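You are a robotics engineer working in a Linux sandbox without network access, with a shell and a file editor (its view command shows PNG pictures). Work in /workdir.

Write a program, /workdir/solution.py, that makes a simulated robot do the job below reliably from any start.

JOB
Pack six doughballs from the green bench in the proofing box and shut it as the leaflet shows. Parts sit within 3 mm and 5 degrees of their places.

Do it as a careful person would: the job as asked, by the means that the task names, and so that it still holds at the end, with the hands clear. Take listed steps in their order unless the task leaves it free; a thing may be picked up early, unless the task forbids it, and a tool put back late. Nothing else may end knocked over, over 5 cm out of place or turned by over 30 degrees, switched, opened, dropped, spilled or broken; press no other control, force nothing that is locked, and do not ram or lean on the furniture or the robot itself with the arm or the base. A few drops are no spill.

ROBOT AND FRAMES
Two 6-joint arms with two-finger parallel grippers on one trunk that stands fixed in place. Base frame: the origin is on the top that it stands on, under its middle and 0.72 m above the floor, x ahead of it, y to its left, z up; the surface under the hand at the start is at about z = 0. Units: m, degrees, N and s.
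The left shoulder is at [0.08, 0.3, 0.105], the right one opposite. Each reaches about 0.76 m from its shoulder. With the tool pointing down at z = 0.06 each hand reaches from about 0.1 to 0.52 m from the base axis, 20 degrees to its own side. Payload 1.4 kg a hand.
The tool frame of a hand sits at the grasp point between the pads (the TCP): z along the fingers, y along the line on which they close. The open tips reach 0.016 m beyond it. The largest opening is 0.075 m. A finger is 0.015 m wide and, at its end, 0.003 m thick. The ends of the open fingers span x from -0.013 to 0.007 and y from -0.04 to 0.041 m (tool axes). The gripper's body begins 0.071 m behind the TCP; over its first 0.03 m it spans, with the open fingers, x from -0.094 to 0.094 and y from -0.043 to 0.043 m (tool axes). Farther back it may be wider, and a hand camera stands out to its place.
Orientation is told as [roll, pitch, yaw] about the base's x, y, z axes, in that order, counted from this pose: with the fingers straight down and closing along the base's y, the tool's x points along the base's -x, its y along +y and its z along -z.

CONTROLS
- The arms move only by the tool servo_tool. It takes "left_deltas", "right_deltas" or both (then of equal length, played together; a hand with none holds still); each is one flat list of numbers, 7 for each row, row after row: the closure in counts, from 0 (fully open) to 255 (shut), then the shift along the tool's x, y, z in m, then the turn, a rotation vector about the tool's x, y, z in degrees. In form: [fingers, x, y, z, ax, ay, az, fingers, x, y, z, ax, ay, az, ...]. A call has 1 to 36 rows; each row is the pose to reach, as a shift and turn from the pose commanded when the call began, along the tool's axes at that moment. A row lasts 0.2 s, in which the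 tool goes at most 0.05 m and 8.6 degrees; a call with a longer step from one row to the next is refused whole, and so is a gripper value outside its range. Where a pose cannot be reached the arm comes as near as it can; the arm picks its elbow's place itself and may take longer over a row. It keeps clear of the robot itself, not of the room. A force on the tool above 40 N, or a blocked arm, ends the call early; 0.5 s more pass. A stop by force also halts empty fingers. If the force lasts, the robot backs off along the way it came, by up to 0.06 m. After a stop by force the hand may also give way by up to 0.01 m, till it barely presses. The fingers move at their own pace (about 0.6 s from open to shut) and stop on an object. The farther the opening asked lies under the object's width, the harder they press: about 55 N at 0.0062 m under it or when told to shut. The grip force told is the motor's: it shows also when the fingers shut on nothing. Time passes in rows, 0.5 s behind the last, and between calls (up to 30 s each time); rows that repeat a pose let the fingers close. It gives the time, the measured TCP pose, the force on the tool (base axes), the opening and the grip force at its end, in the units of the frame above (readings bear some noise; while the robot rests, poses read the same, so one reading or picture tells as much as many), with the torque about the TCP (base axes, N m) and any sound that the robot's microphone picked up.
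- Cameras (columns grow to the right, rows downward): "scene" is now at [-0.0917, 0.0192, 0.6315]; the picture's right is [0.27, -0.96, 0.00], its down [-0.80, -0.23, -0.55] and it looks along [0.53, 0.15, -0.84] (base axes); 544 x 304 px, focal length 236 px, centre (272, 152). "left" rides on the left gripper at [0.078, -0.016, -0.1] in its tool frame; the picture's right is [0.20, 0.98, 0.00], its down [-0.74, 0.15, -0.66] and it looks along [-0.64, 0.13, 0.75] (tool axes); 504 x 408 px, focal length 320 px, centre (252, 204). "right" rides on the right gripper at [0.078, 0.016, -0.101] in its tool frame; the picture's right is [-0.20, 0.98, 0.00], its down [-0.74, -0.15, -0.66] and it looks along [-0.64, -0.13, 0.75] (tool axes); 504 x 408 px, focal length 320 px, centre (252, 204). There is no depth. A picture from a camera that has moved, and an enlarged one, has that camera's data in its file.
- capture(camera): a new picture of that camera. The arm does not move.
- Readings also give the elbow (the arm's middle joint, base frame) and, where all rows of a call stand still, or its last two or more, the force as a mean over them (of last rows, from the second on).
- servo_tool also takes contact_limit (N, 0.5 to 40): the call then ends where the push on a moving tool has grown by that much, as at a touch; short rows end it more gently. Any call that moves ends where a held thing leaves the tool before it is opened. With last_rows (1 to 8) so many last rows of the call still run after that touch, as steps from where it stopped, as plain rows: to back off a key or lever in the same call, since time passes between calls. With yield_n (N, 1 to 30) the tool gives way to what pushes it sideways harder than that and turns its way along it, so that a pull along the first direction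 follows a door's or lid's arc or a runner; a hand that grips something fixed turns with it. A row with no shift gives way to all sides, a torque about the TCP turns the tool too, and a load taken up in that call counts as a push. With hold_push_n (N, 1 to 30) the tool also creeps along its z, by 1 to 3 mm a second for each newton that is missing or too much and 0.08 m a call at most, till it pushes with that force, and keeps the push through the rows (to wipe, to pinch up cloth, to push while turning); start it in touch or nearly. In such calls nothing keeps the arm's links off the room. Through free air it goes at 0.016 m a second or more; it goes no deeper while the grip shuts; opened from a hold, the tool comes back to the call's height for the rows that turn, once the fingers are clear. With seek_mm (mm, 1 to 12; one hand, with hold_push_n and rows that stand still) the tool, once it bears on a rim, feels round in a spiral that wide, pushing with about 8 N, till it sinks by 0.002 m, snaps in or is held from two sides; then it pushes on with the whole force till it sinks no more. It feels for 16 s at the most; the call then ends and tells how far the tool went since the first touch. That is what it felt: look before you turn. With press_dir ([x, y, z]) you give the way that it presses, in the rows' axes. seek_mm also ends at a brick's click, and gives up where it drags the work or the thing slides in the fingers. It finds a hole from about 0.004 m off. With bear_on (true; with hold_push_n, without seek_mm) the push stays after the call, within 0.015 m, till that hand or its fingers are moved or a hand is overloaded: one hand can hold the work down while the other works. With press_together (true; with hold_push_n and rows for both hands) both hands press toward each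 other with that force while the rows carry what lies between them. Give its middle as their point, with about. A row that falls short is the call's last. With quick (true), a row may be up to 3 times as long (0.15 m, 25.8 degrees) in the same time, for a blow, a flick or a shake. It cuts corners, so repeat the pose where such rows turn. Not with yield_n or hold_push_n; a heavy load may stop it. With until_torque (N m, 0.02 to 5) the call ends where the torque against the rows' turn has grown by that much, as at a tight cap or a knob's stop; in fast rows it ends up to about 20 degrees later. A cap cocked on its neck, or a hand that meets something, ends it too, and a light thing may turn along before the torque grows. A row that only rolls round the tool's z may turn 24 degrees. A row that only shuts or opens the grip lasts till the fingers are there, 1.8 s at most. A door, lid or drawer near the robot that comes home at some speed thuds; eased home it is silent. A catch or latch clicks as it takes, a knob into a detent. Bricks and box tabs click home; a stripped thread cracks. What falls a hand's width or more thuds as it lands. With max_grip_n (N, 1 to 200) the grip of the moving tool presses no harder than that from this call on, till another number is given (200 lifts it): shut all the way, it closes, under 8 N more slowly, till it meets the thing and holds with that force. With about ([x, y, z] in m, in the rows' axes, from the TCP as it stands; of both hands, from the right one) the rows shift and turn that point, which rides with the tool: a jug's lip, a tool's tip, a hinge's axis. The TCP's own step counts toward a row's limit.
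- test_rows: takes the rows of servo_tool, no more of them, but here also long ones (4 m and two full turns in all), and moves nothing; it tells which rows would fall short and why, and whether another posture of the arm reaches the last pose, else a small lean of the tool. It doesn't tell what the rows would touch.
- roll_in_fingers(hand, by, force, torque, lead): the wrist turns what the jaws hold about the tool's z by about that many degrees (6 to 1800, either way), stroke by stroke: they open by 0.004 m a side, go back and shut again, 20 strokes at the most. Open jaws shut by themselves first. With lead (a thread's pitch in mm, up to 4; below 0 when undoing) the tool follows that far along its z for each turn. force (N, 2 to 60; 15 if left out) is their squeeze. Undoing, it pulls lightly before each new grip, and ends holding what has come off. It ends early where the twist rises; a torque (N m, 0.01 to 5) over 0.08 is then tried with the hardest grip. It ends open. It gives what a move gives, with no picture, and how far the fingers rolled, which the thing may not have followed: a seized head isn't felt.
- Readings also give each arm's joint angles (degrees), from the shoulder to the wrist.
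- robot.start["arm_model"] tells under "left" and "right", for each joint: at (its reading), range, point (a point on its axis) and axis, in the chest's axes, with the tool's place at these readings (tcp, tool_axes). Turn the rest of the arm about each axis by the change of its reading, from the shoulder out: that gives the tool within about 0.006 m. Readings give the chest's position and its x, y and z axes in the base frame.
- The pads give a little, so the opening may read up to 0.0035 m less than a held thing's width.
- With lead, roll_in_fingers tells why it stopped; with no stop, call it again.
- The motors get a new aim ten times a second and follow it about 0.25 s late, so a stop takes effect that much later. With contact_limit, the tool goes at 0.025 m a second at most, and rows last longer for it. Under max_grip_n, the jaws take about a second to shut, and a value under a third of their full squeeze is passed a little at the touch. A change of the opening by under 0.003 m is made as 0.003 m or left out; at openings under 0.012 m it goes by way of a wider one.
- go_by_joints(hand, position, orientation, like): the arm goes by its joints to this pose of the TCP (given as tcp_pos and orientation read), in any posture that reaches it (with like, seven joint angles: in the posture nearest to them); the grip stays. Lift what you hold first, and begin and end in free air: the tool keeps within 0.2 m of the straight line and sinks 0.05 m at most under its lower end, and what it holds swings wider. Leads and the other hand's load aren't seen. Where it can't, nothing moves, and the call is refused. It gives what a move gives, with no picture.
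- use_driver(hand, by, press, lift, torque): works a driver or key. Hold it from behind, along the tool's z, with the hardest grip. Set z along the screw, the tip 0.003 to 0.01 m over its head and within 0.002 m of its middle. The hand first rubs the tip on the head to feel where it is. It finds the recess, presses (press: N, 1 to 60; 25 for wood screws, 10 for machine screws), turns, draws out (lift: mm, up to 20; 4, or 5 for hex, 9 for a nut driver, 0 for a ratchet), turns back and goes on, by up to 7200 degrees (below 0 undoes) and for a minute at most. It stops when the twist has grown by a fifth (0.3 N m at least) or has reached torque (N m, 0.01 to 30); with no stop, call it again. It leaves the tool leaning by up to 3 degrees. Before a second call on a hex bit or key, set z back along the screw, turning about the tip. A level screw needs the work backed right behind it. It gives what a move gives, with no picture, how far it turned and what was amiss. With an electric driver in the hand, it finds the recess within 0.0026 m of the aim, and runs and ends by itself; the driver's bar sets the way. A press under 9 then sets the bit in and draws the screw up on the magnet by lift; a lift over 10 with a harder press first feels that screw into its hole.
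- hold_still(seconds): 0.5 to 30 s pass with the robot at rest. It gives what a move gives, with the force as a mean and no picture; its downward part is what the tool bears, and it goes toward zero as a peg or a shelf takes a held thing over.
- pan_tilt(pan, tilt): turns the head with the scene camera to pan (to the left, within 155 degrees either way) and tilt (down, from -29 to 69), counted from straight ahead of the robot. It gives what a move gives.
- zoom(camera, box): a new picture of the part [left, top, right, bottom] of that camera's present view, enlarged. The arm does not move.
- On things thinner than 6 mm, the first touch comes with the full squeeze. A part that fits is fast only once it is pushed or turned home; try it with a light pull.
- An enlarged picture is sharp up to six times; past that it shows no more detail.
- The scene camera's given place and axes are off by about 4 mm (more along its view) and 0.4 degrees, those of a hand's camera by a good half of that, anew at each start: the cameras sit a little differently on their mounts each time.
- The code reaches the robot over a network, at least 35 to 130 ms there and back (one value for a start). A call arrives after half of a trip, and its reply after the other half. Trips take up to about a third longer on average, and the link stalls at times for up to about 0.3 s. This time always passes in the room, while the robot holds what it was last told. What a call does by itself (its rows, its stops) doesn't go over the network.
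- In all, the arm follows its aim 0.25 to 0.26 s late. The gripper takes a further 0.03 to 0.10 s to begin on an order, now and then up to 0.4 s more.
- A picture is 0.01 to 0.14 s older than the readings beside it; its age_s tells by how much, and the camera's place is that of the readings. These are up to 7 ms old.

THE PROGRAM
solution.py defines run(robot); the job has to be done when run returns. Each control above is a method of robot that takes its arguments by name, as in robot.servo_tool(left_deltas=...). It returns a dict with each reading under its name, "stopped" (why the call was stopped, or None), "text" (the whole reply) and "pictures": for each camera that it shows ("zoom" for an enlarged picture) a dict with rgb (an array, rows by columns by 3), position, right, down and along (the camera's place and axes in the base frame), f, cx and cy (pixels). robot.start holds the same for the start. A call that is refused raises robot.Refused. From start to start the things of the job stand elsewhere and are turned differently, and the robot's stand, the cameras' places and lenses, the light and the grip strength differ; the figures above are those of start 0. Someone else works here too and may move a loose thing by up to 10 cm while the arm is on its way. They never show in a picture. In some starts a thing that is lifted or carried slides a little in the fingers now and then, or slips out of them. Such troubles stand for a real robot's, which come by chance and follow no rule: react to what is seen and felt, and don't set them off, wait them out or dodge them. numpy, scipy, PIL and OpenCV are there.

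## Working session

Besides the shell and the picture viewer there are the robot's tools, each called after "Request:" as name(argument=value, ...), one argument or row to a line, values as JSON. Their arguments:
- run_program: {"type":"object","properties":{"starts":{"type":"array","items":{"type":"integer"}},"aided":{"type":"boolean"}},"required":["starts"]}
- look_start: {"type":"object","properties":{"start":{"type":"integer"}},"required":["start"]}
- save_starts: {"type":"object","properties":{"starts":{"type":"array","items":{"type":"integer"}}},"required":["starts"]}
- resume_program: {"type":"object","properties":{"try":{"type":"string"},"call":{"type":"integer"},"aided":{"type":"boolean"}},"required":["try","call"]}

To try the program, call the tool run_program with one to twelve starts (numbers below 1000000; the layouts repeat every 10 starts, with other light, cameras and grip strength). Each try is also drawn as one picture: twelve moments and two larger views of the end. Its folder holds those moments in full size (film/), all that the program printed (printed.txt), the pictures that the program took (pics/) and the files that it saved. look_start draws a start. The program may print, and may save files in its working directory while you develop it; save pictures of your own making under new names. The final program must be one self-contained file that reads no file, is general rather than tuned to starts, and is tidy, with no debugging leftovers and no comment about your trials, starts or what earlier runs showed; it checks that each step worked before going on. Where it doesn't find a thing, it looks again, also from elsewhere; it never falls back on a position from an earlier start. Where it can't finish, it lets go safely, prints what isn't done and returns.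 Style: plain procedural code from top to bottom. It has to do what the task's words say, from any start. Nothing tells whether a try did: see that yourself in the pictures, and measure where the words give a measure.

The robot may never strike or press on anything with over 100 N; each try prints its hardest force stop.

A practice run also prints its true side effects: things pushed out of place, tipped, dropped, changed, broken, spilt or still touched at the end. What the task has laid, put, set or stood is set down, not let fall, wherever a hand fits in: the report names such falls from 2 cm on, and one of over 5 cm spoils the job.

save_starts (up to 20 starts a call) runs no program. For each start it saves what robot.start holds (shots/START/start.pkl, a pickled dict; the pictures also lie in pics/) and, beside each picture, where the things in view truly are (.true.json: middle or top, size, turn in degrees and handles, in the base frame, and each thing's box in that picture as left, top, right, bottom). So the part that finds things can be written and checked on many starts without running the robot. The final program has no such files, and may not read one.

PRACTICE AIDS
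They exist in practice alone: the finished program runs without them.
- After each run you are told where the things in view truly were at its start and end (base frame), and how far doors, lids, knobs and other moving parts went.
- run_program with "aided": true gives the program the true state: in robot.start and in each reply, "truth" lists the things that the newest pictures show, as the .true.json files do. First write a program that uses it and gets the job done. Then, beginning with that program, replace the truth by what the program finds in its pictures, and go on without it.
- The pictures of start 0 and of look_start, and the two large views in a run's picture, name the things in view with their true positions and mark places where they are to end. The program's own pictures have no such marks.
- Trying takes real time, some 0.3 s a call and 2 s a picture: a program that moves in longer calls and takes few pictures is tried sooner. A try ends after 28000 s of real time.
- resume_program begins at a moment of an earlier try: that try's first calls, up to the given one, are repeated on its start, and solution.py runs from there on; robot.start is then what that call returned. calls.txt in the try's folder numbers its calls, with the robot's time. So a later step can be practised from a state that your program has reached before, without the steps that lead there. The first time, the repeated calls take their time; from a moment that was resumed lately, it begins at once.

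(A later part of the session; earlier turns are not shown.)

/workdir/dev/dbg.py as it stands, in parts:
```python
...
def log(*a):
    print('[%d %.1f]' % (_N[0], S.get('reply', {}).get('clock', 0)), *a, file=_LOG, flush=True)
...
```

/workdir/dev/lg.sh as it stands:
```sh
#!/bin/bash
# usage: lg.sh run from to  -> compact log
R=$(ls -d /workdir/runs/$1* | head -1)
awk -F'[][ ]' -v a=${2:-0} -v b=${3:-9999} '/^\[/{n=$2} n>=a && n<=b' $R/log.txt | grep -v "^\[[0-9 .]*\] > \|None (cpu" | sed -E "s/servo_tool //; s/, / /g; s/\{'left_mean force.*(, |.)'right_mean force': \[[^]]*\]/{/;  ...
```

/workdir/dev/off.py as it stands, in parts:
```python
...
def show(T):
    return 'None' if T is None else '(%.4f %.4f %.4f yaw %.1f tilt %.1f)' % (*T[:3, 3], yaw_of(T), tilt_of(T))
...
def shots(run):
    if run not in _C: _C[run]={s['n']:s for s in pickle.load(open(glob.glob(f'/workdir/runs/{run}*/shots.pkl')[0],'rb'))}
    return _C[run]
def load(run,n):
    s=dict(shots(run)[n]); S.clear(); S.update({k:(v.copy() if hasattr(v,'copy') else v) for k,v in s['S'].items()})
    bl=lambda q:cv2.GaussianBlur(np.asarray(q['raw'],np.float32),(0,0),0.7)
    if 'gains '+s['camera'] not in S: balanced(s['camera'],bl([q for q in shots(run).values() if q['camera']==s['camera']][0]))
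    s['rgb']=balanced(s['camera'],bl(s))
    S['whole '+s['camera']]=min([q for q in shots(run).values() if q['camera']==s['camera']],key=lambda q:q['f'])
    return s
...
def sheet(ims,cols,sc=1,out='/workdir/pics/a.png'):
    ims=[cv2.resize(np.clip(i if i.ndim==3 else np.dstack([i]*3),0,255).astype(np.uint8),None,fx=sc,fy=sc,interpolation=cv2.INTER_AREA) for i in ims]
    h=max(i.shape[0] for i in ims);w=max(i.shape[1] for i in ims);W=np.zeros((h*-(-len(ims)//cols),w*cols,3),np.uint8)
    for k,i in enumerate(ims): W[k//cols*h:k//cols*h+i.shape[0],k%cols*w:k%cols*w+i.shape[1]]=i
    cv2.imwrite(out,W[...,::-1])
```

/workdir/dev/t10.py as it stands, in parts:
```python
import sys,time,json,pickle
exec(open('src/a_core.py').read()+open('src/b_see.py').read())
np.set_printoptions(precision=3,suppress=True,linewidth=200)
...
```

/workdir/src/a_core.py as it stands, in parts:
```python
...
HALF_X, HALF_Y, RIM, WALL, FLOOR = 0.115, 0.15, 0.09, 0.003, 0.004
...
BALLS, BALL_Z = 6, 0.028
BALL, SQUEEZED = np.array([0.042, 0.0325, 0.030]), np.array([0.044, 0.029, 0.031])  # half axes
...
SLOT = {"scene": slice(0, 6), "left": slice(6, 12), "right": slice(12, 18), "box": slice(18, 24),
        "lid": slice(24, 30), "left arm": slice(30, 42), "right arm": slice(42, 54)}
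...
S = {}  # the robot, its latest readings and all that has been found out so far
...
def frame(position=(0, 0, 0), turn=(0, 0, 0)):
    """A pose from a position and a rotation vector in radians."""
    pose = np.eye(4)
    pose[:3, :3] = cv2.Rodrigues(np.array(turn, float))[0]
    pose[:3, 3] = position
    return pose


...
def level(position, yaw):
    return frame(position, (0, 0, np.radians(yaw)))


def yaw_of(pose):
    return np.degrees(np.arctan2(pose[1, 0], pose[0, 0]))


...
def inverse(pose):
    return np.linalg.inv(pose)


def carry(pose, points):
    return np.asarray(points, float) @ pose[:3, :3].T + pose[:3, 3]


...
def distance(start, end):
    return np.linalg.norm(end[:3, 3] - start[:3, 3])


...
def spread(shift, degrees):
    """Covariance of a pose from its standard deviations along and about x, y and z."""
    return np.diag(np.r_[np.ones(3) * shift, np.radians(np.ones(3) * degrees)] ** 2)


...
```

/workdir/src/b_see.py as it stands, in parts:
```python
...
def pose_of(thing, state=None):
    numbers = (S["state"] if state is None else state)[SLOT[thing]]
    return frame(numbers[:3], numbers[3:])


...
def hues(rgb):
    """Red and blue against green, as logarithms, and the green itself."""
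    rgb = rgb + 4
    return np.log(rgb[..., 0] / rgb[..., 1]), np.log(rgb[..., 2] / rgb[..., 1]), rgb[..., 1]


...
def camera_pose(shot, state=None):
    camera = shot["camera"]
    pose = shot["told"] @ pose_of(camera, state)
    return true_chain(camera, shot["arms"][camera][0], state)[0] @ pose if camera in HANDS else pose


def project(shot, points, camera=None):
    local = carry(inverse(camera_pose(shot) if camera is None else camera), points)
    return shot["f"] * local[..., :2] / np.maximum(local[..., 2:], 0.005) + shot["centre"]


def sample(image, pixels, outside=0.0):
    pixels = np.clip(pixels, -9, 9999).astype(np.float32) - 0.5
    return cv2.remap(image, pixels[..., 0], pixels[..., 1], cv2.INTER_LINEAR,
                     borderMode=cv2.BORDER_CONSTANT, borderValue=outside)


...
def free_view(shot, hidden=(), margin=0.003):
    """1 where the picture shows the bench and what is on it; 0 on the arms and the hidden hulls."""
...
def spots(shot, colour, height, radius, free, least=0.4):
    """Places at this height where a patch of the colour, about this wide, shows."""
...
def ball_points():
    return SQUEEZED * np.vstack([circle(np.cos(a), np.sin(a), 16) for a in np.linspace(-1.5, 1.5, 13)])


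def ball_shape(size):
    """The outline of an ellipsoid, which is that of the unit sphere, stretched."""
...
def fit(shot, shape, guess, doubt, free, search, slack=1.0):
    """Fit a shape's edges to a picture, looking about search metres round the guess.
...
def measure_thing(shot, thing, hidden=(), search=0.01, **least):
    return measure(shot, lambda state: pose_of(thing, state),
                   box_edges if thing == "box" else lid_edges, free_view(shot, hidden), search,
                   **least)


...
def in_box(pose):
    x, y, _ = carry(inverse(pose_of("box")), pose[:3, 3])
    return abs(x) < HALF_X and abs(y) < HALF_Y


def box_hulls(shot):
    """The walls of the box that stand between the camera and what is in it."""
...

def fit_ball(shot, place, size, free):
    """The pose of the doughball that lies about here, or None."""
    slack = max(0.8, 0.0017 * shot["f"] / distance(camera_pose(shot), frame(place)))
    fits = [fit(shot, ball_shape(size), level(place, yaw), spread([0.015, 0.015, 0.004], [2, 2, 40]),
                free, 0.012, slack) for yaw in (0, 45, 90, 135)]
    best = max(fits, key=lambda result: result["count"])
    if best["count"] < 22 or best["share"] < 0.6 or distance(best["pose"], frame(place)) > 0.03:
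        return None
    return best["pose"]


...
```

View /workdir/pics/a.png

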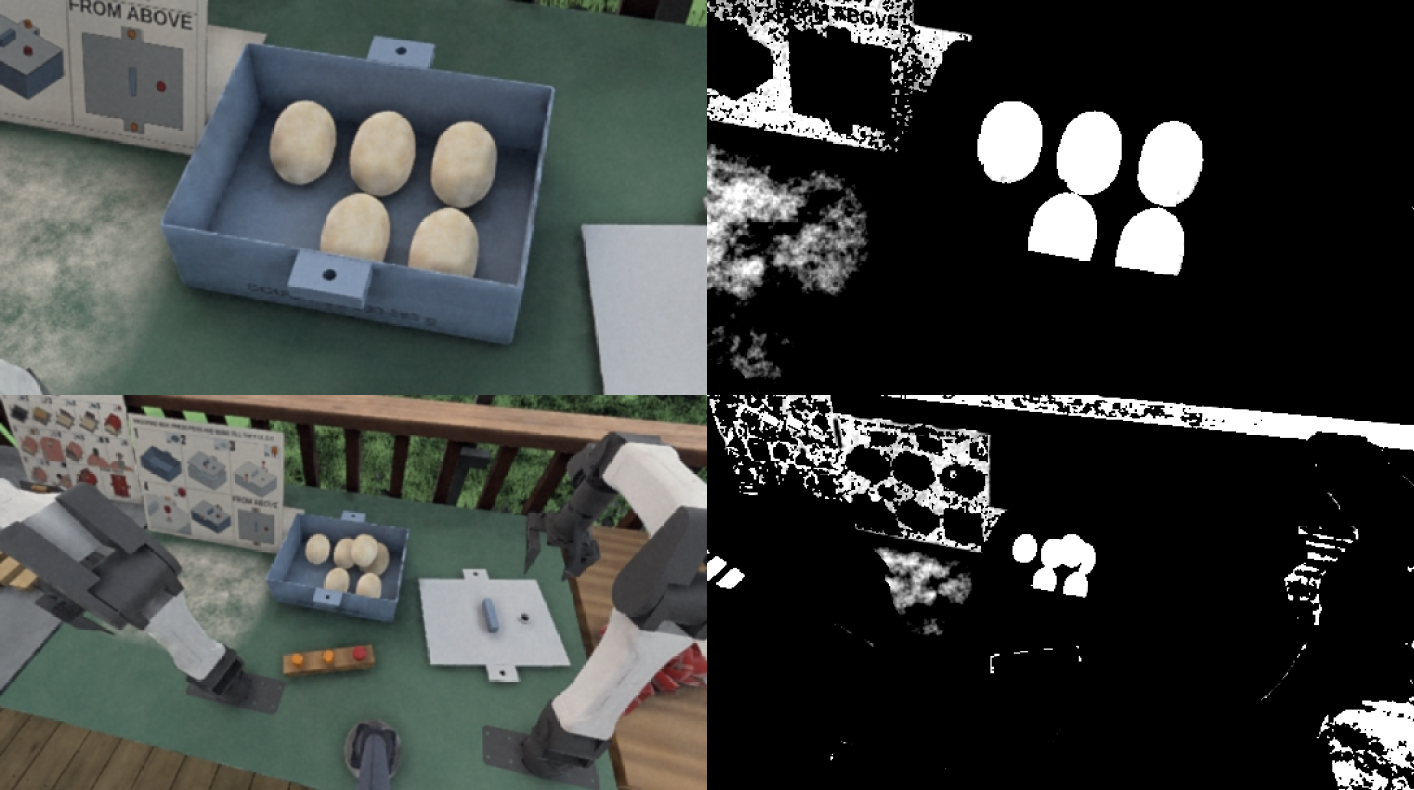

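```bash
cd /workdir && cat > dev/t21.py <<'E'
exec(open('/workdir/dev/off.py').read())
s=load('016_start14',95)
free=free_view(s,box_hulls(s))
place=np.array([0.454,0.072,0.034])
slack = max(0.8, 0.0017 * s["f"] / distance(camera_pose(s), frame(place)))
for yaw in (0,45,90,135):
    r=fit(s, ball_shape(SQUEEZED), level(place, yaw), spread([0.015, 0.015, 0.004], [2, 2, 40]), free, 0.012, slack)
    print(show(r['pose']),r['count'],r['share'])
rows=[];crops=[]
for run in ['009_start1','012_start1','013_start0','016_start11','016_start12','016_start13','016_start14']:
    for n,q in shots(run).items():
        if q['camera']=='right' or n>175 or n<5: continue
        if q['camera']=='left' and q['f']>330: continue
        s=load(run,n)
        if not S['doubt'][SLOT['box'],SLOT['box']].any(): continue
        free=free_view(s)
        for p in spots(s,'dough',BALL_Z+0.002,0.03,free,0.2):
            if in_box(frame(p)): continue
            b=fit_ball(s,p,BALL,free)
            if b is None: continue
            px=project(s,carry(b,0.6*ball_points())); ok=sample(free,px[None])[0]>0.99
            if ok.sum()<5: continue
            rgb=sample(s['rgb'],px[None])[0][ok]; r,bl,l=hues(rgb)
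            c=project(s,b[None,:3,3])[0]; rad=0.06*s['f']/distance(camera_pose(s),b)
            M=np.float32([[32/rad,0,32-c[0]*32/rad],[0,32/rad,32-c[1]*32/rad]])
            rows.append((run,n,s['camera'],s['f'],b[:3,3],np.median(r),np.median(bl),np.median(l),np.percentile(r,15),np.percentile(r-bl,15),rad))
            crops.append(cv2.warpAffine(s['rgb'],M,(64,64)))
pickle.dump((rows,crops),open('/tmp/rows.pkl','wb'))
print(len(rows))
E
time python3 dev/t21.py
```

```text
(0.4463 0.0710 0.0345 yaw -11.4 tilt 0.4) 35 0.5833333333333334
(0.4500 0.0706 0.0345 yaw 14.6 tilt 0.3) 35 0.5833333333333334
(0.4547 0.0836 0.0340 yaw 106.2 tilt 0.0) 28 0.4666666666666667
(0.4464 0.0710 0.0344 yaw 168.4 tilt 0.3) 35 0.5833333333333334
453
real	1m4.948s
user	1m3.003s
sys	0m0.979s
```

```bash
cd /workdir && cat > dev/t22.py <<'E'
exec(open('/workdir/dev/off.py').read())
rows,crops=pickle.load(open('/tmp/rows.pkl','rb'))
key=[r[5]-r[6] for r in rows]
order=np.argsort(key)
ims=[]
for i in list(order[:126])+list(order[-14:]):
    r=rows[i]; c=cv2.resize(crops[i],(96,96))
    cv2.putText(c,'%.0f %.0f %.0f'%(100*r[5],100*r[6],r[7]),(0,10),0,0.36,(255,0,0),1)
    cv2.putText(c,'%s%s %d'%(r[0][-2:],r[2][0],r[1]),(0,92),0,0.36,(0,0,255),1)
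    ims.append(c)
sheet(ims,14)
E
python3 dev/t22.py
```

```text
(no output)
```

View /workdir/pics/a.png

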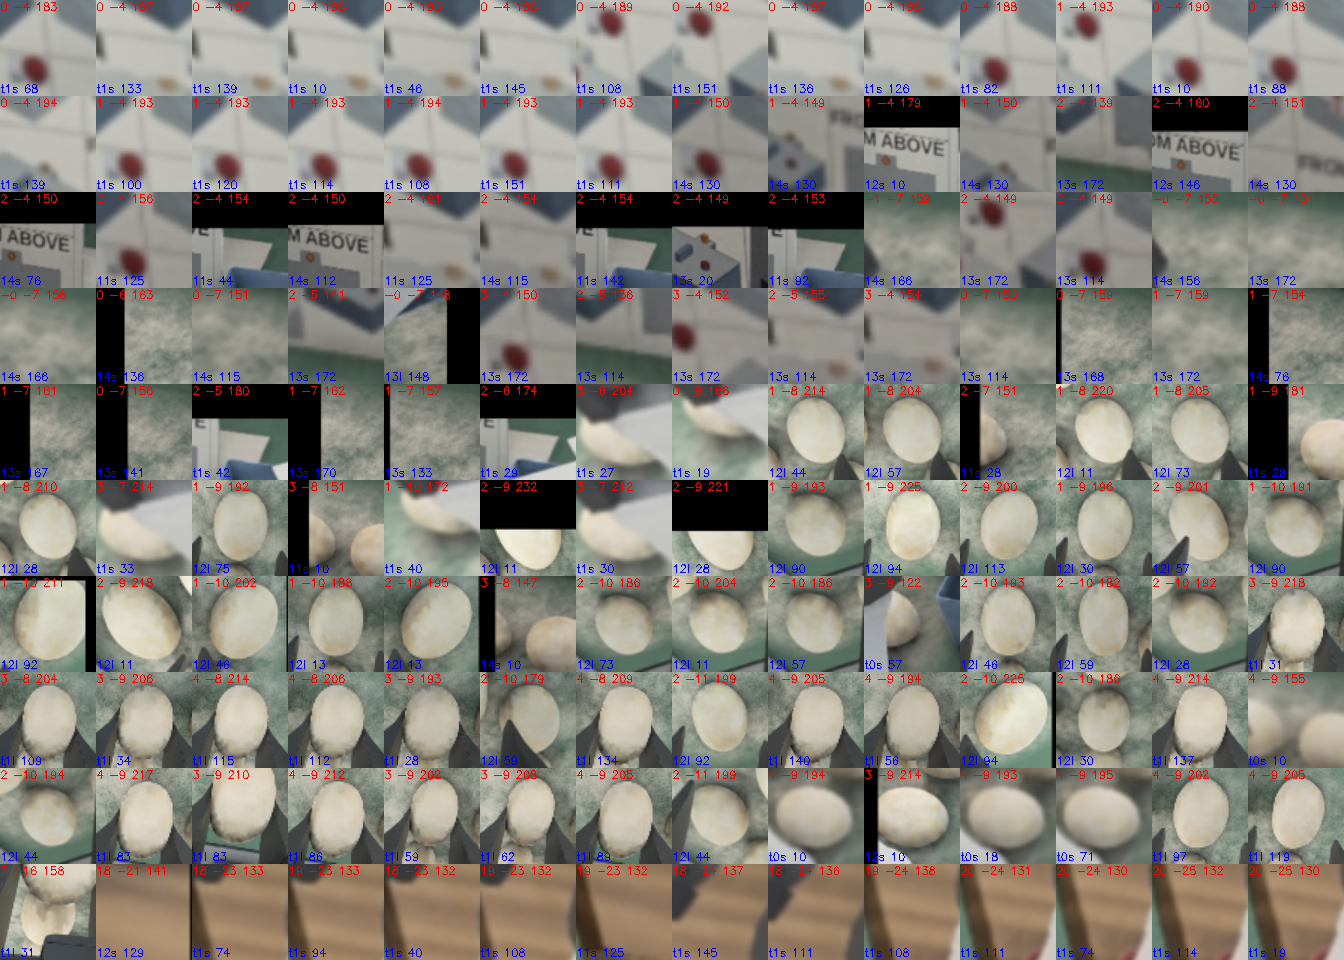

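```bash
cd /workdir && cat > dev/t23.py <<'E'
exec(open('/workdir/dev/off.py').read())
rows=[];crops=[]
for run in ['009_start1','012_start1','013_start0','016_start11','016_start12','016_start13','016_start14']:
    for n,q in shots(run).items():
        if q['camera']=='right' or n>175 or n<5: continue
        if q['camera']=='left' and q['f']>330: continue
        s=load(run,n)
        if not S['doubt'][SLOT['box'],SLOT['box']].any(): continue
        free=free_view(s)
        for p in spots(s,'dough',BALL_Z+0.002,0.03,free,0.2):
            if in_box(frame(p)): continue
            b=fit_ball(s,p,BALL,free)
            if b is None: continue
            eye=carry(inverse(b),camera_pose(s)[:3,3]); e=ball_shape(BALL)(eye)[:,:3]
            P=[project(s,carry(b,k*e)) for k in (0.3,0.6,0.8,1.2)]
            ok=np.all([sample(free,px[None])[0]>0.99 for px in P[2:]],0)
            if ok.sum()<5: continue
            C=[sample(s['rgb'],px[None])[0] for px in P]
            c=project(s,b[None,:3,3])[0]; rad=0.06*s['f']/distance(camera_pose(s),b)
            M=np.float32([[32/rad,0,32-c[0]*32/rad],[0,32/rad,32-c[1]*32/rad]])
            rows.append(dict(run=run,n=n,cam=s['camera'],f=s['f'],b=b,C=np.array(C),ok=ok,rad=rad))
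            crops.append(cv2.warpAffine(s['rgb'],M,(64,64)))
pickle.dump((rows,crops),open('/tmp/rows.pkl','wb'))
E
python3 dev/t23.py
cat > dev/t24.py <<'E'
exec(open('/workdir/dev/off.py').read())
rows,crops=pickle.load(open('/tmp/rows.pkl','rb'))
F=[]
for r in rows:
    red,blue,l=hues(r['C'][:,r['ok']])
    w=red-blue
    F.append((np.median(w[2]),np.median(w[2]-w[3]),np.percentile(w[2]-w[3],25),np.median(red[2]-red[3]),np.percentile(red[2]-red[3],25),np.percentile(w[1:3],15),np.median(red[1:3]),r['ok'].mean()))
F=np.array(F)
key=np.where(F[:,6]<0.15,np.minimum(F[:,3]/0.03,F[:,5]/0.07),-9)
order=np.argsort(key); order=order[key[order]>0.3]
ims=[]
for i in list(order[:140]):
    r=rows[i]; c=cv2.resize(crops[i],(96,96))
    cv2.putText(c,'%.0f %.0f %.0f %.0f'%tuple(100*F[i,[3,4,5,7]]),(0,10),0,0.36,(255,0,0),1)
    cv2.putText(c,'%s%s %d'%(r['run'][-2:],r['cam'][0],r['n']),(0,92),0,0.36,(0,0,255),1)
    ims.append(c)
sheet(ims,14)
E
python3 dev/t24.py
```

```text
(no output)
```

View /workdir/pics/a.png

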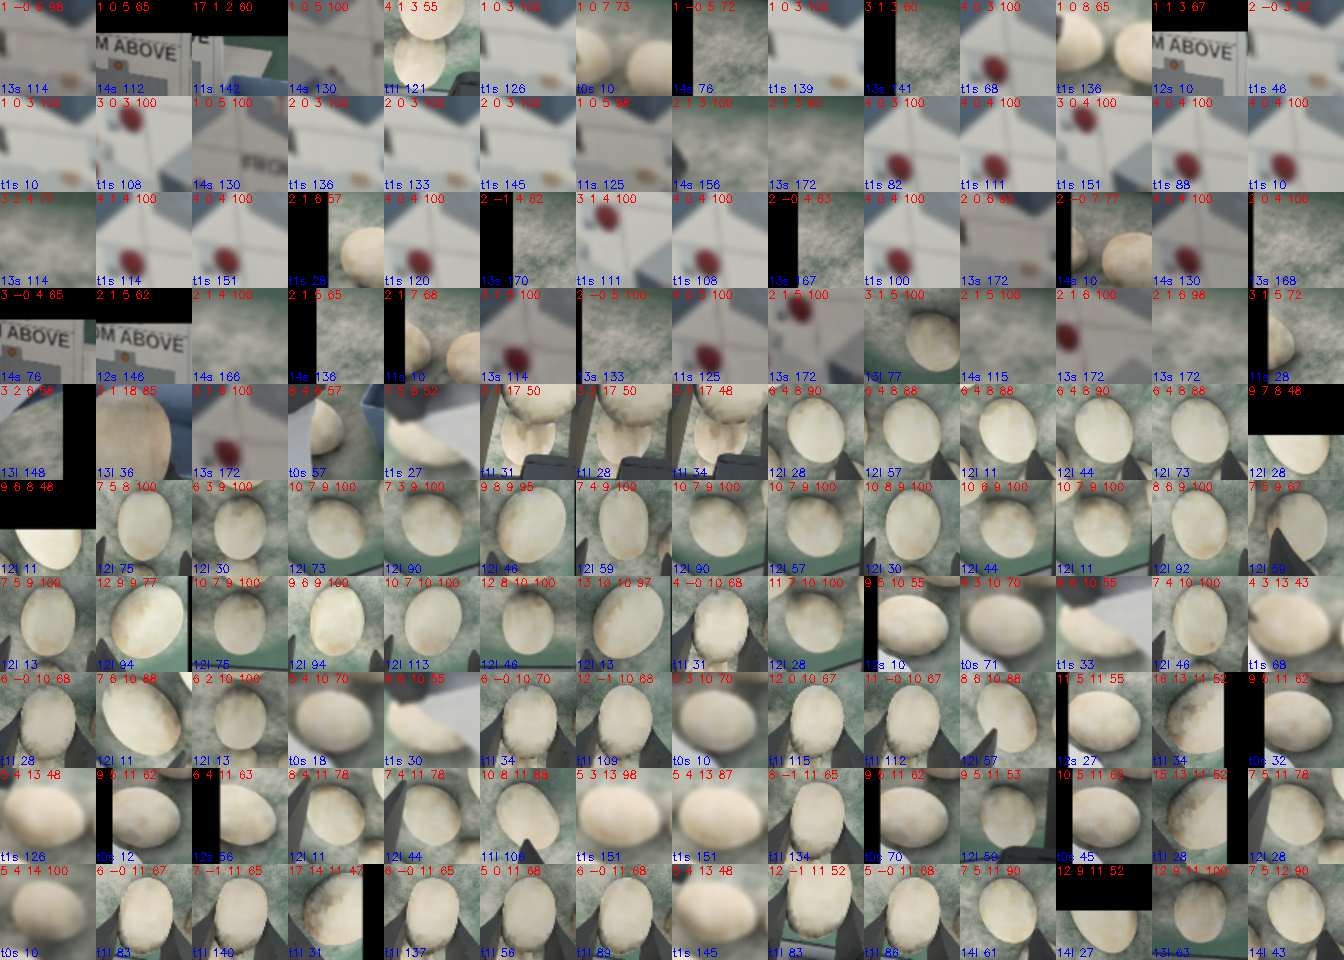

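```bash
cd /workdir && for r in 016_start11 016_start12; do echo == $r; W=230 dev/lg.sh $r 0 150 | grep -B7 -A3 "slipped from" | grep -v "fit \|ball_place\|ball_grasp" | head -40; ls runs/$r; done
```

```text
== 016_start11
[48 67.8] left 2 [.3055 .5223 .0797] [-3.0 -.2 89.3] F [.0 -.4 1.2] w .075 .1 
[49 69.3] left 6 [.3035 .5195 .0289] [-3.4 -.6 89.8] F [-.8 .4 .9] w .075 .0 
[50 71.2] left 3 {'max_grip_n': 4.5} [.305 .5195 .0287] [-3.5 -.5 89.9] F [-1.8 -1.6 .5] w .0517 2.9 {}
[51 73.7] left 6 [.3043 .52 .0283] [-3.6 -.5 90.0] F [1.0 1.2 1.9] w .0484 4.3 stopped in row 6 (left hand): the held thing left the tool { 'stopped in row 6 (left hand)': 'the held thing left the tool'}
[52 75.2] left 28 [.4497 .2487 .1448] [-2.3 -12.7 .3] F [-3.8 .1 -1.6] w .0519 .1 
[53 81.7] < see_ball_in_hand False 
[53 81.7] < place_ball RAISED Trouble('a doughball slipped from the fingers')
[54 81.7] left 3 [.4507 .2491 .1444] [-2.3 -12.4 .3] F [-2.2 .3 .8] w .07 .1 {}
[55 83.2] left 1 [.4504 .2487 .15] [-2.3 -12.4 .3] F [-5.1 .5 -1.2] w .07 .1 
[56 84.1] left 14 [.209 .4622 .1461] [-1.7 -2.5 45.4] F [.3 -1.6 .4] w .075 .1 
--
[96 149.8] left 2 [.2007 .6358 .0785] [-3.3 -1.8 95.7] F [-1.1 -1.5 .7] w .0748 .1 
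[97 151.0] left 6 [.1986 .6365 .0292] [-3.3 -1.5 95.5] F [-.7 -.5 2.0] w .0748 .1 
[98 152.8] left 3 {'max_grip_n': 4.5} [.2002 .6363 .0281] [-3.5 -1.4 95.2] F [-.2 1.7 2.0] w .0517 2.9 {}
[99 155.4] left 6 [.1998 .6362 .0281] [-3.6 -1.3 95.3] F [2.0 1.7 1.3] w .0484 4.9 stopped in row 6 (left hand): the held thing left the tool { 'stopped in row 6 (left hand)': 'the held thing left the tool'}
[100 157.2] left 27 [.3463 .1711 .1442] [-3.3 -1.8 .2] F [-3.8 1.4 -2.0] w .0491 .2 
[101 163.5] < see_ball_in_hand False 
[101 163.5] < place_ball RAISED Trouble('a doughball slipped from the fingers')
[102 163.5] left 3 [.3463 .1707 .1437] [-3.1 -1.8 .0] F [-1.1 1.6 -1.8] w .0672 .1 {}
[103 165.1] left 1 [.3464 .1699 .1483] [-3.1 -1.8 .0] F [-2.1 1.6 -1.2] w .0672 .1 
[104 165.9] left 12 [.2093 .4645 .1462] [-1.6 -2.4 45.0] F [1.6 2.1 1.7] w .075 .1 
calls.txt
film
film.png
log.txt
ov
pics
printed.txt
shots.pkl
solution.py
== 016_start12
[47 64.7] left 3 [.3061 .5152 .0793] [-1.1 .6 87.9] F [-.4 -.9 1.4] w .0749 .0 
[48 66.3] left 6 [.3061 .5141 .0286] [-1.1 .6 88.0] F [.3 -.8 .8] w .0749 .1 
[49 68.1] left 3 {'max_grip_n': 4.5} [.3067 .5143 .0278] [-1.1 .7 87.9] F [1.3 1.2 1.7] w .0517 3.6 {}
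[50 70.6] left 6 [.3067 .5142 .028] [-1.0 .7 87.9] F [.2 .5 -.1] w .0486 5.1 stopped in row 6 (left hand): the held thing left the tool { 'stopped in row 6 (left hand)': 'the held thing left the tool'}
[51 72.1] left 27 [.435 .2369 .1445] [-1.3 -10.4 -.2] F [-4.3 .8 -2.9] w .0491 .0 
[52 78.3] < see_ball_in_hand False 
[52 78.3] < place_ball RAISED Trouble('a doughball slipped from the fingers')
[53 78.3] left 3 [.4343 .237 .1439] [-1.3 -10.3 -.2] F [2.1 .0 1.3] w .0671 .1 {}
[54 79.7] left 1 [.435 .2372 .149] [-1.4 -10.6 -.1] F [-1.4 .6 -1.3] w .0671 .1 
[55 80.5] left 13 [.2141 .451 .1479] [-.6 -.2 44.1] F [.0 -1.3 -1.4] w .0749 .1 
calls.txt
film
film.png
log.txt
ov
pics
printed.txt
shots.pkl
solution.py
```

```bash
cd /workdir && for r in 016_start11 016_start12 016_start13 016_start14; do echo == $r; W=150 dev/lg.sh $r 0 150 | grep -A3 "max_grip_n': 4.5" | grep -v "fit \|ball_place\|ball_grasp\|^--\|pick_ball" | sed -E 's/\[-?[0-9.]+ -?[0-9.]+ -?[0-9.]+\] F \[[^]]*\]//; s/stopped in row//' | cut -c1-110; done; W=220 dev/lg.sh 016_start11 44 64 | grep note_balls;  W=220 dev/lg.sh 016_start11 90 112 | grep note_balls; W=220 dev/lg.sh 016_start12 44 64 | grep note_balls
```

```text
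== 016_start11
[18 15.8] left 3 {'max_grip_n': 4.5} [.3057 .4047 .0299]  w .0519 3.8 {}
[19 18.3] left 6 [.3055 .4047 .0299]  w .0487 4.9  6 (left hand): the held thing left the tool { 'stopped i
[20 20.0] left 27 [.4484 .0859 .1469]  w .0493 2.1 
[34 43.5] left 3 {'max_grip_n': 4.5} [.2066 .4053 .0307]  w .0518 3.7 {}
[35 46.1] left 6 [.2061 .4054 .0304]  w .0494 3.0  6 (left hand): the held thing left the tool { 'stopp
[36 48.1] left 26 [.4486 .1663 .1468]  w .0491 2.5 
[50 71.2] left 3 {'max_grip_n': 4.5} [.305 .5195 .0287]  w .0517 2.9 {}
[51 73.7] left 6 [.3043 .52 .0283]  w .0484 4.3  6 (left hand): the held thing left the tool { 'stopped i
[52 75.2] left 28 [.4497 .2487 .1448]  w .0519 .1 
[63 94.1] left 3 {'max_grip_n': 4.5} [.2032 .5226 .0275]  w .051 3.5 {}
[64 97.3] left 6 [.2032 .5226 .0275]  w .051 3.4  1 (left hand): the held thing left the tool { 'stopped 
[65 97.8] left 26 [.4515 .2485 .1454]  w .0507 2.5 
[82 123.4] left 3 {'max_grip_n': 4.5} [.3016 .6375 .0287]  w .0503 3.6  3 (left hand): the held thing left
[83 126.3] left 6 [.302 .6374 .0287]  w .0498 3.2 {}
[84 128.1] left 30 [.3465 .0833 .1426]  w .0497 1.7 
[98 152.8] left 3 {'max_grip_n': 4.5} [.2002 .6363 .0281]  w .0517 2.9 {}
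[99 155.4] left 6 [.1998 .6362 .0281]  w .0484 4.9  6 (left hand): the held thing left the tool { 'stopp
[100 157.2] left 27 [.3463 .1711 .1442]  w .0491 .2 
[111 176.3] left 3 {'max_grip_n': 4.5} [.1668 .5454 .0294]  w .0489 4.1  3 (left hand): the held thing l
[112 178.7] left 6 [.1671 .5454 .0295]  w .0496 3.1 {}
[113 180.5] left 26 [.3474 .1705 .1443]  w .0494 1.4 
== 016_start12
[17 14.7] left 3 {'max_grip_n': 4.5} [.3065 .3992 .0284]  w .0515 4.3 {}
[18 17.3] left 6 [.3062 .3991 .0284]  w .0484 4.7  6 (left hand): the held thing left the tool { 'stopped 
[19 19.1] left 26 [.435 .079 .144]  w .0494 1.7 
[33 41.8] left 3 {'max_grip_n': 4.5} [.2101 .3981 .0272]  w .0517 3.9 {}
[34 44.2] left 6 [.2094 .3992 .0276]  w .0481 4.9  6 (left hand): the held thing left the tool { 'stopped
[35 46.1] left 25 [.4365 .1542 .1441]  w .0494 1.7 
[49 68.1] left 3 {'max_grip_n': 4.5} [.3067 .5143 .0278]  w .0517 3.6 {}
[50 70.6] left 6 [.3067 .5142 .028]  w .0486 5.1  6 (left hand): the held thing left the tool { 'stopped in 
[51 72.1] left 27 [.435 .2369 .1445]  w .0491 .0 
[62 89.0] left 3 {'max_grip_n': 4.5} [.2758 .4521 .0273]  w .0486 4.0  3 (left hand): the held thing left t
[63 91.5] left 6 [.2757 .4522 .0273]  w .0494 2.4 {}
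[64 93.3] left 21 [.4347 .2344 .1458]  w .0491 1.9 
[78 114.4] left 3 {'max_grip_n': 4.5} [.2073 .513 .0277]  w .0517 3.9 {}
[79 117.0] left 6 [.2074 .5131 .0277]  w .0484 4.8  6 (left hand): the held thing left the tool { 'stopped 
[80 118.9] left 24 [.336 .0752 .1424]  w .0494 1.9 
[100 146.2] left 3 {'max_grip_n': 4.5} [.3058 .6275 .0266]  w .0517 3.9 {}
[101 148.8] left 6 [.3058 .6275 .0265]  w .0481 4.2  6 (left hand): the held thing left the tool { 'stopp
[102 150.7] left 28 [.3362 .1532 .1415]  w .0494 2.4 
[116 173.6] left 3 {'max_grip_n': 4.5} [.2054 .627 .026]  w .0517 3.5 {}
[117 175.9] left 6 [.2051 .6269 .0258]  w .051 2.8  6 (left hand): the held thing left the tool { 'stopped i
[118 177.8] left 26 [.3349 .2375 .1437]  w .0507 1.7 
== 016_start13
[16 13.7] left 3 {'max_grip_n': 4.5} [.3089 .4018 .0262]  w .0521 3.5 {}
[17 16.2] left 6 [.3085 .4022 .0264]  w .0488 5.1  6 (left hand): the held thing left the tool { 'stopped 
[18 17.8] left 27 [.4529 .0738 .1451]  w .0515 1.1 
[33 42.4] left 3 {'max_grip_n': 4.5} [.2081 .4027 .028]  w .0508 3.7  3 (left hand): the held thing left the
[34 45.7] left 6 [.2077 .4026 .028]  w .0506 2.4 {}
[35 47.5] left 26 [.4523 .1548 .1444]  w .0506 1.7 
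[49 70.2] left 3 {'max_grip_n': 4.5} [.3076 .515 .0249]  w .0535 1.8 {}
[50 73.3] left 6 [.3076 .515 .0249]  w .0535 1.2 {}
[51 75.1] left 28 [.3071 .5149 .135]  w .0499 2.8  5 (left hand): the held thing left the tool {'stopped in
[66 99.3] left 3 {'max_grip_n': 4.5} [.2067 .5155 .0263]  w .0508 3.6  3 (left hand): the held thing left
[67 102.6] left 6 [.2064 .5153 .0264]  w .0506 2.6 {}
[68 104.3] left 25 [.3497 .0753 .1438]  w .0506 1.5 
[85 129.8] left 3 {'max_grip_n': 4.5} [.3071 .6301 .0261]  w .0517 3.9 {}
[86 132.2] left 6 [.3067 .6301 .0262]  w .051 2.4  6 (left hand): the held thing left the tool { 'stopped
[87 134.7] left 29 [.3556 .156 .1431]  w .0508 1.6 
[101 158.2] left 3 {'max_grip_n': 4.5} [.2066 .6296 .0273]  w .0508 3.2  3 (left hand): the held thing le
[102 161.5] left 6 [.2062 .6294 .0275]  w .0508 2.5 {}
[103 163.3] left 27 [.3544 .2376 .1422]  w .0506 1.6 
== 016_start14
[16 14.2] left 3 {'max_grip_n': 4.5} [.3086 .3962 .0273]  w .0508 4.1  3 (left hand): the held thing left th
[17 17.1] left 6 [.3083 .396 .0273]  w .0507 3.0 {}
[18 18.9] left 27 [.4501 .077 .1435]  w .0505 1.5 
[32 42.7] left 3 {'max_grip_n': 4.5} [.2105 .3935 .0287]  w .0505 4.5  3 (left hand): the held thing left th
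[33 45.6] left 6 [.2103 .3935 .0287]  w .0503 2.7 {}
[34 47.4] left 26 [.4443 .1515 .142]  w .0503 2.0 
[50 72.4] left 3 {'max_grip_n': 4.5} [.3096 .5068 .0264]  w .0508 3.8  3 (left hand): the held thing left the
[51 75.5] left 6 [.3095 .5068 .0265]  w .0505 2.2 {}
[52 77.4] left 27 [.4464 .232 .1434]  w .0505 1.5 
[66 100.8] left 3 {'max_grip_n': 4.5} [.212 .5034 .028]  w .0505 4.0  3 (left hand): the held thing left the
[67 103.8] left 6 [.2118 .5033 .028]  w .0503 3.2 {}
[68 105.6] left 25 [.347 .0728 .1421]  w .0501 1.6 
[85 131.6] left 3 {'max_grip_n': 4.5} [.3108 .6189 .0284]  w .0517 3.7 {}
[86 134.2] left 6 [.3113 .6186 .0288]  w .0514 1.8  6 (left hand): the held thing left the tool { 'stopped i
[87 136.8] left 29 [.3461 .1524 .1422]  w .0507 1.8 
[101 160.8] left 3 {'max_grip_n': 4.5} [.2123 .6167 .0276]  w .0514 3.6 {}
[102 163.4] left 6 [.2123 .6168 .0276]  w .0513 3.0 {}
[103 165.3] left 32 [.4455 .0721 .1391]  w .0512 1.5 
[45 64.6] < note_balls [(.2063 .5045 .0323 yaw 85.9 tilt .7) (.3051 .6243 .0306 yaw 60.6 tilt .9) (.3017 .5043 .0328 yaw 82.8 tilt .2)] 
[47 67.8] < note_balls [(.2084 .5059 .0349 yaw 101.1 tilt .4) (.3041 .5085 .0290 yaw 89.5 tilt .4) (.3032 .6288 .0284 yaw 78.8 tilt .4)] 
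[58 87.5] < note_balls [(.2057 .5050 .0319 yaw 85.0 tilt .5) (.3100 .6291 .0271 yaw 93.4 tilt .0)] 
[60 90.9] < note_balls [(.2049 .5075 .0311 yaw 90.9 tilt .7) (.2040 .6171 .0318 yaw 90.2 tilt 1.0)] 
[93 145.7] < note_balls [] 
[95 149.8] < note_balls [(.2037 .6180 .0324 yaw 95.4 tilt .4)] 
[106 169.1] < note_balls [(.1699 .5245 .0296 yaw 104.9 tilt .3)] 
[108 173.2] < note_balls [(.1701 .5261 .0315 yaw -76.6 tilt .6)] 
[44 61.7] < note_balls [(.2978 .6144 .0355 yaw 86.2 tilt .8) (.2981 .5066 .0339 yaw 78.7 tilt .3) (.2037 .5073 .0316 yaw 85.1 tilt .4)] 
[46 64.7] < note_balls [(.3023 .5119 .0281 yaw 88.7 tilt .4) (.3015 .6198 .0322 yaw 91.1 tilt 1.2) (.2064 .5087 .0338 yaw 100.4 tilt .5)] 
[57 83.7] < note_balls [(.2987 .6200 .0340 yaw 67.5 tilt .7) (.2701 .4491 .0317 yaw 72.4 tilt .5) (.2038 .5075 .0312 yaw 85.4 tilt .4)] 
[59 85.9] < note_balls [(.2727 .4499 .0304 yaw 78.4 tilt .5) (.3018 .6168 .0301 yaw 91.8 tilt .3) (.2058 .5068 .0310 yaw 96.7 tilt .6)] 
```

```bash
cd /workdir && cat > dev/t24.py <<'E'
exec(open('/workdir/dev/off.py').read())
rows,crops=pickle.load(open('/tmp/rows.pkl','rb'))
F=[]
for r in rows:
    red,blue,l=hues(r['C'][2:,r['ok']])
    w=red-blue
    F.append((np.percentile(w[0],20),np.percentile(red[0]-red[1],35),np.median(red[0]),r['ok'].sum()))
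F=np.array(F)
im=np.full((700,900,3),255,np.uint8)
order=np.argsort(-F[:,0]-F[:,1])
for i in order:
    if F[i,2]>0.15: continue
    x,y=int(F[i,0]*4500),int(620-F[i,1]*5000)
    if 14<=x<886 and 14<=y<686: im[y-14:y+14,x-14:x+14]=cv2.resize(crops[i],(28,28),interpolation=cv2.INTER_AREA).clip(0,255)
for v in np.arange(0,0.2,0.02):
    cv2.putText(im,'%.2f'%v,(int(v*4500)-10,695),0,0.4,(255,0,0),1); cv2.putText(im,'%.2f'%v,(0,int(620-v*5000)),0,0.4,(255,0,0),1)
sheet([im],1,1.4)
E
python3 dev/t24.py
```

```text
(no output)
```

View /workdir/pics/a.png

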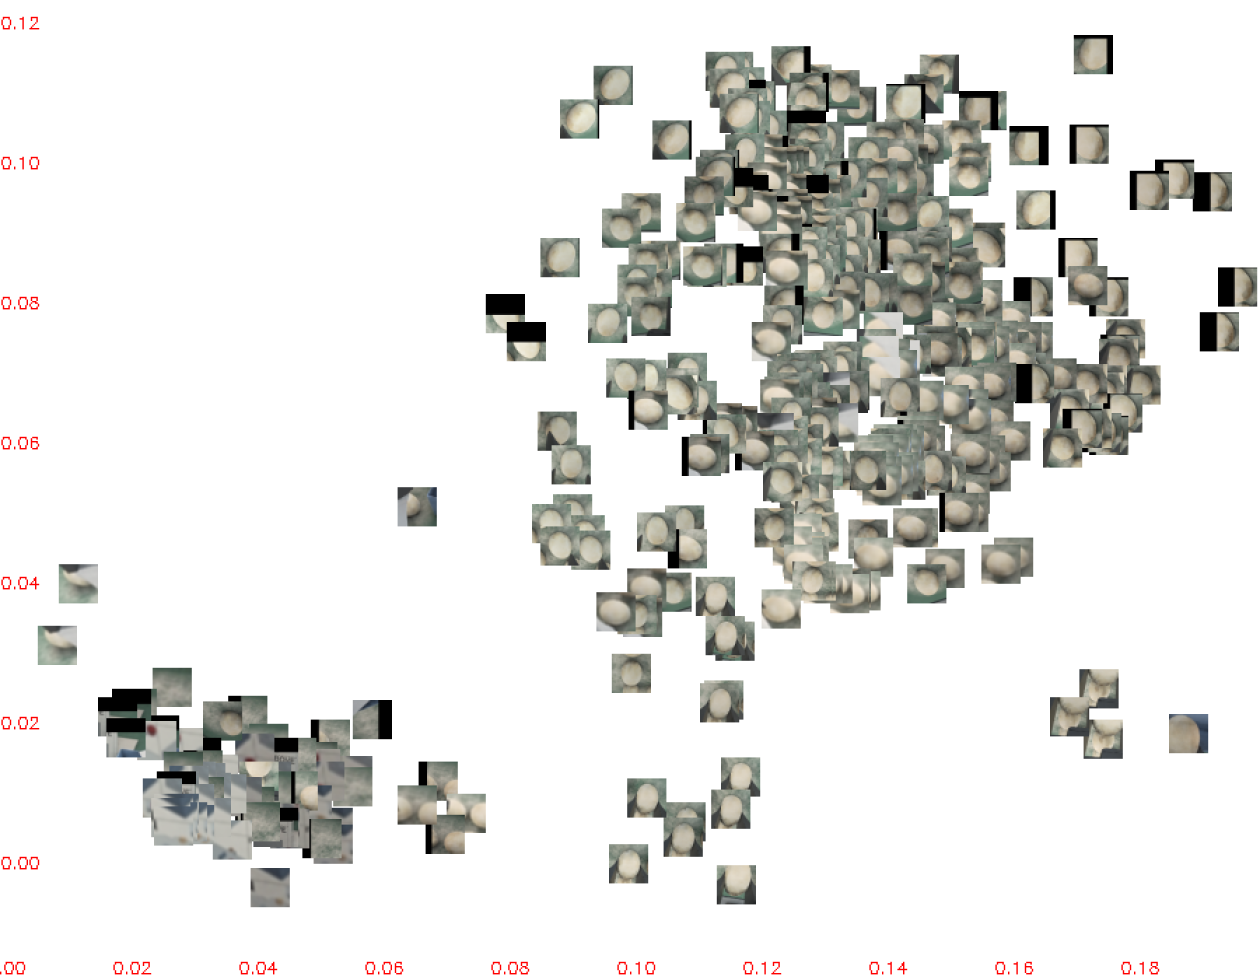

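```bash
cd /workdir && python3 - <<'E'
s=open('src/b_see.py').read()
i=s.index('def fit_ball(')
s=s[:i]+'''def stands_out(shot, ball, size, free):
    """Whether it is cream inside a ball's outline and less red outside, most of the way round."""
    outline = ball_shape(size)(carry(inverse(ball), camera_pose(shot)[:3, 3]))[:, :3]
    rings = project(shot, carry(ball, [0.8 * outline, 1.2 * outline]))
    red, blue, _ = hues(sample(shot["rgb"], rings)[:, (sample(free, rings) > 0.99).all(0)])
    if red.shape[1] < 18:
        return False
    warmth, step = np.percentile(red[0] - blue[0], 20), np.percentile(red[0] - red[1], 35)
    return np.median(red[0]) < 0.15 and step > 0.02 and warmth + 2 * step > 0.125


def fit_ball(shot, place, size, free):
    """The pose of the doughball that lies about here, or None."""
    slack = max(0.8, 0.0017 * shot["f"] / distance(camera_pose(shot), frame(place)))
    fits = [fit(shot, ball_shape(size), level(place, yaw), spread([0.015, 0.015, 0.004], [2, 2, 40]),
                free, 0.012, slack) for yaw in (0, 45, 90, 135)]
    for result in sorted(fits, key=lambda result: -result["count"]):
        if result["count"] > 20 and result["share"] > 0.5 and \\
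                distance(result["pose"], frame(place)) < 0.03 and \\
                stands_out(shot, result["pose"], size, free):
            return result["pose"]
    return None


def distinct(balls):
    """The balls without those that lie where an earlier one does."""
    kept = []
    for ball in balls:
        if ball is not None and all(distance(ball, other) > 0.048 for other in kept):
            kept.append(ball)
    return kept


def find_loose(shot):
    """The doughballs that a picture shows outside the box."""
    free = free_view(shot)
    return distinct(fit_ball(shot, place, BALL, free)
                    for place in spots(shot, "dough", BALL_Z + 0.002, 0.03, free, 0.2)
                    if not in_box(frame(place)))


def find_packed(shot):
    """The doughballs that a picture shows in the box. Against its blue, their colour is proof."""
    free = free_view(shot, box_hulls(shot))
    places = [place for place in spots(shot, "dough", FLOOR + BALL_Z + 0.002, 0.03, free, 0.2)
              if in_box(frame(place))]
    return distinct([fit_ball(shot, place, SQUEEZED, free) for place in places]
                    + [level(place, yaw_of(pose_of("box"))) for place in places])
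'''
open('src/b_see.py','w').write(s)
E
cat > dev/t25.py <<'E'
exec(open('/workdir/dev/off.py').read())
import re
for run in ['016_start11','016_start12','016_start13','016_start14']:
    L=open(glob.glob(f'/workdir/runs/{run}/log.txt')[0]).read()
    for n,c in re.findall(r'\[(\d+) [0-9.]+\] < count_packed (\d+)',L):
        s=load(run,int(n)); measure_thing(s,'box')
        B=find_packed(s)
        print(run,n,c,len(B),' '.join('(%.0f %.0f %.0f)'%(*(1000*(inverse(pose_of('box'))@b)[:2,3]),yaw_of(b)) for b in B))
E
python3 dev/t25.py
```

```text
016_start11 10 0 0 
016_start11 28 1 1 (51 -75 11)
016_start11 44 2 2 (52 1 -5) (51 -75 13)
016_start11 57 3 3 (-52 105 28) (52 1 -5) (52 -75 13)
016_start11 73 4 4 (52 75 18) (-53 105 26) (51 -75 13) (51 1 -7)
016_start11 92 5 5 (53 74 17) (-55 115 -16) (-54 -73 -3) (51 -75 12) (51 1 -7)
016_start11 105 5 5 (53 75 18) (-52 104 27) (-54 -73 -3) (52 -75 13) (51 1 -7)
016_start11 122 6 6 (52 74 17) (-55 115 -16) (-53 6 12) (51 -75 13) (-54 -72 -5) (52 1 -6)
016_start12 10 0 0 
016_start12 27 1 1 (57 -80 12)
016_start12 43 2 2 (47 1 173) (57 -80 14)
016_start12 56 2 2 (47 1 -6) (57 -80 13)
016_start12 72 3 3 (57 -80 14) (54 79 20) (46 1 -8)
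016_start12 89 4 4 (51 80 -1) (56 -80 14) (-55 -80 3) (45 1 -8)
016_start12 110 5 5 (46 80 18) (56 -80 14) (-51 3 -4) (-56 -80 3) (47 2 -7)
016_start12 126 6 6 (57 -80 13) (54 79 21) (-56 -80 3) (48 2 -7) (-51 77 19) (-51 3 -7)
016_start13 10 0 0 
016_start13 27 1 1 (48 -77 -10)
016_start13 43 2 2 (52 2 -8) (48 -77 -11)
016_start13 60 3 3 (46 79 -5) (49 -77 -11) (51 2 -8)
016_start13 76 4 4 (46 79 -5) (54 -77 8) (-52 -79 -2) (50 2 -9)
016_start13 95 5 5 (47 79 -5) (54 -77 8) (-54 2 -6) (-52 -79 -4) (51 2 -9)
016_start13 111 6 6 (49 81 -6) (53 -77 10) (-53 78 14) (-52 -79 -4) (51 2 -9) (-54 2 -7)
016_start14 10 0 0 
016_start14 26 1 1 (55 -79 13)
016_start14 42 2 2 (50 0 -9) (51 -79 -11)
016_start14 60 3 3 (46 77 -4) (54 -79 14) (52 1 -8)
016_start14 76 4 4 (50 78 18) (55 -79 14) (-53 -78 -1) (51 1 -9)
016_start14 95 4 5 (46 77 -5) (51 -78 -11) (-53 1 1) (54 -2 12) (-52 -78 -3)
016_start14 112 4 6 (46 77 -5) (-52 2 -4) (-53 -78 -4) (52 4 -5) (89 -53 -0) (41 -83 -0)
016_start14 122 3 6 (47 78 -6) (-52 2 -3) (-53 -78 -4) (52 4 -5) (101 -41 -0) (65 -83 -0)
016_start14 127 4 6 (46 77 -5) (-52 1 4) (-53 -78 -4) (53 4 -5) (89 -53 -0) (41 -83 -0)
016_start14 136 5 6 (46 78 -6) (-52 2 -4) (-52 -80 5) (52 4 -5) (101 -41 -0) (65 -83 -0)
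016_start14 143 4 6 (46 78 -6) (-52 1 2) (-53 -78 -4) (67 -6 117) (89 -53 -0) (41 -83 -0)
016_start14 148 3 6 (47 78 -6) (-52 1 2) (-53 -78 -4) (52 4 -4) (89 -53 -0) (41 -83 -0)
016_start14 153 4 6 (46 78 -5) (-52 2 -3) (-53 -78 -4) (53 4 -6) (89 -53 -0) (41 -83 -0)
016_start14 163 4 6 (46 78 -6) (-52 1 3) (-53 -78 -4) (52 4 -5) (89 -53 -0) (41 -83 -0)
```

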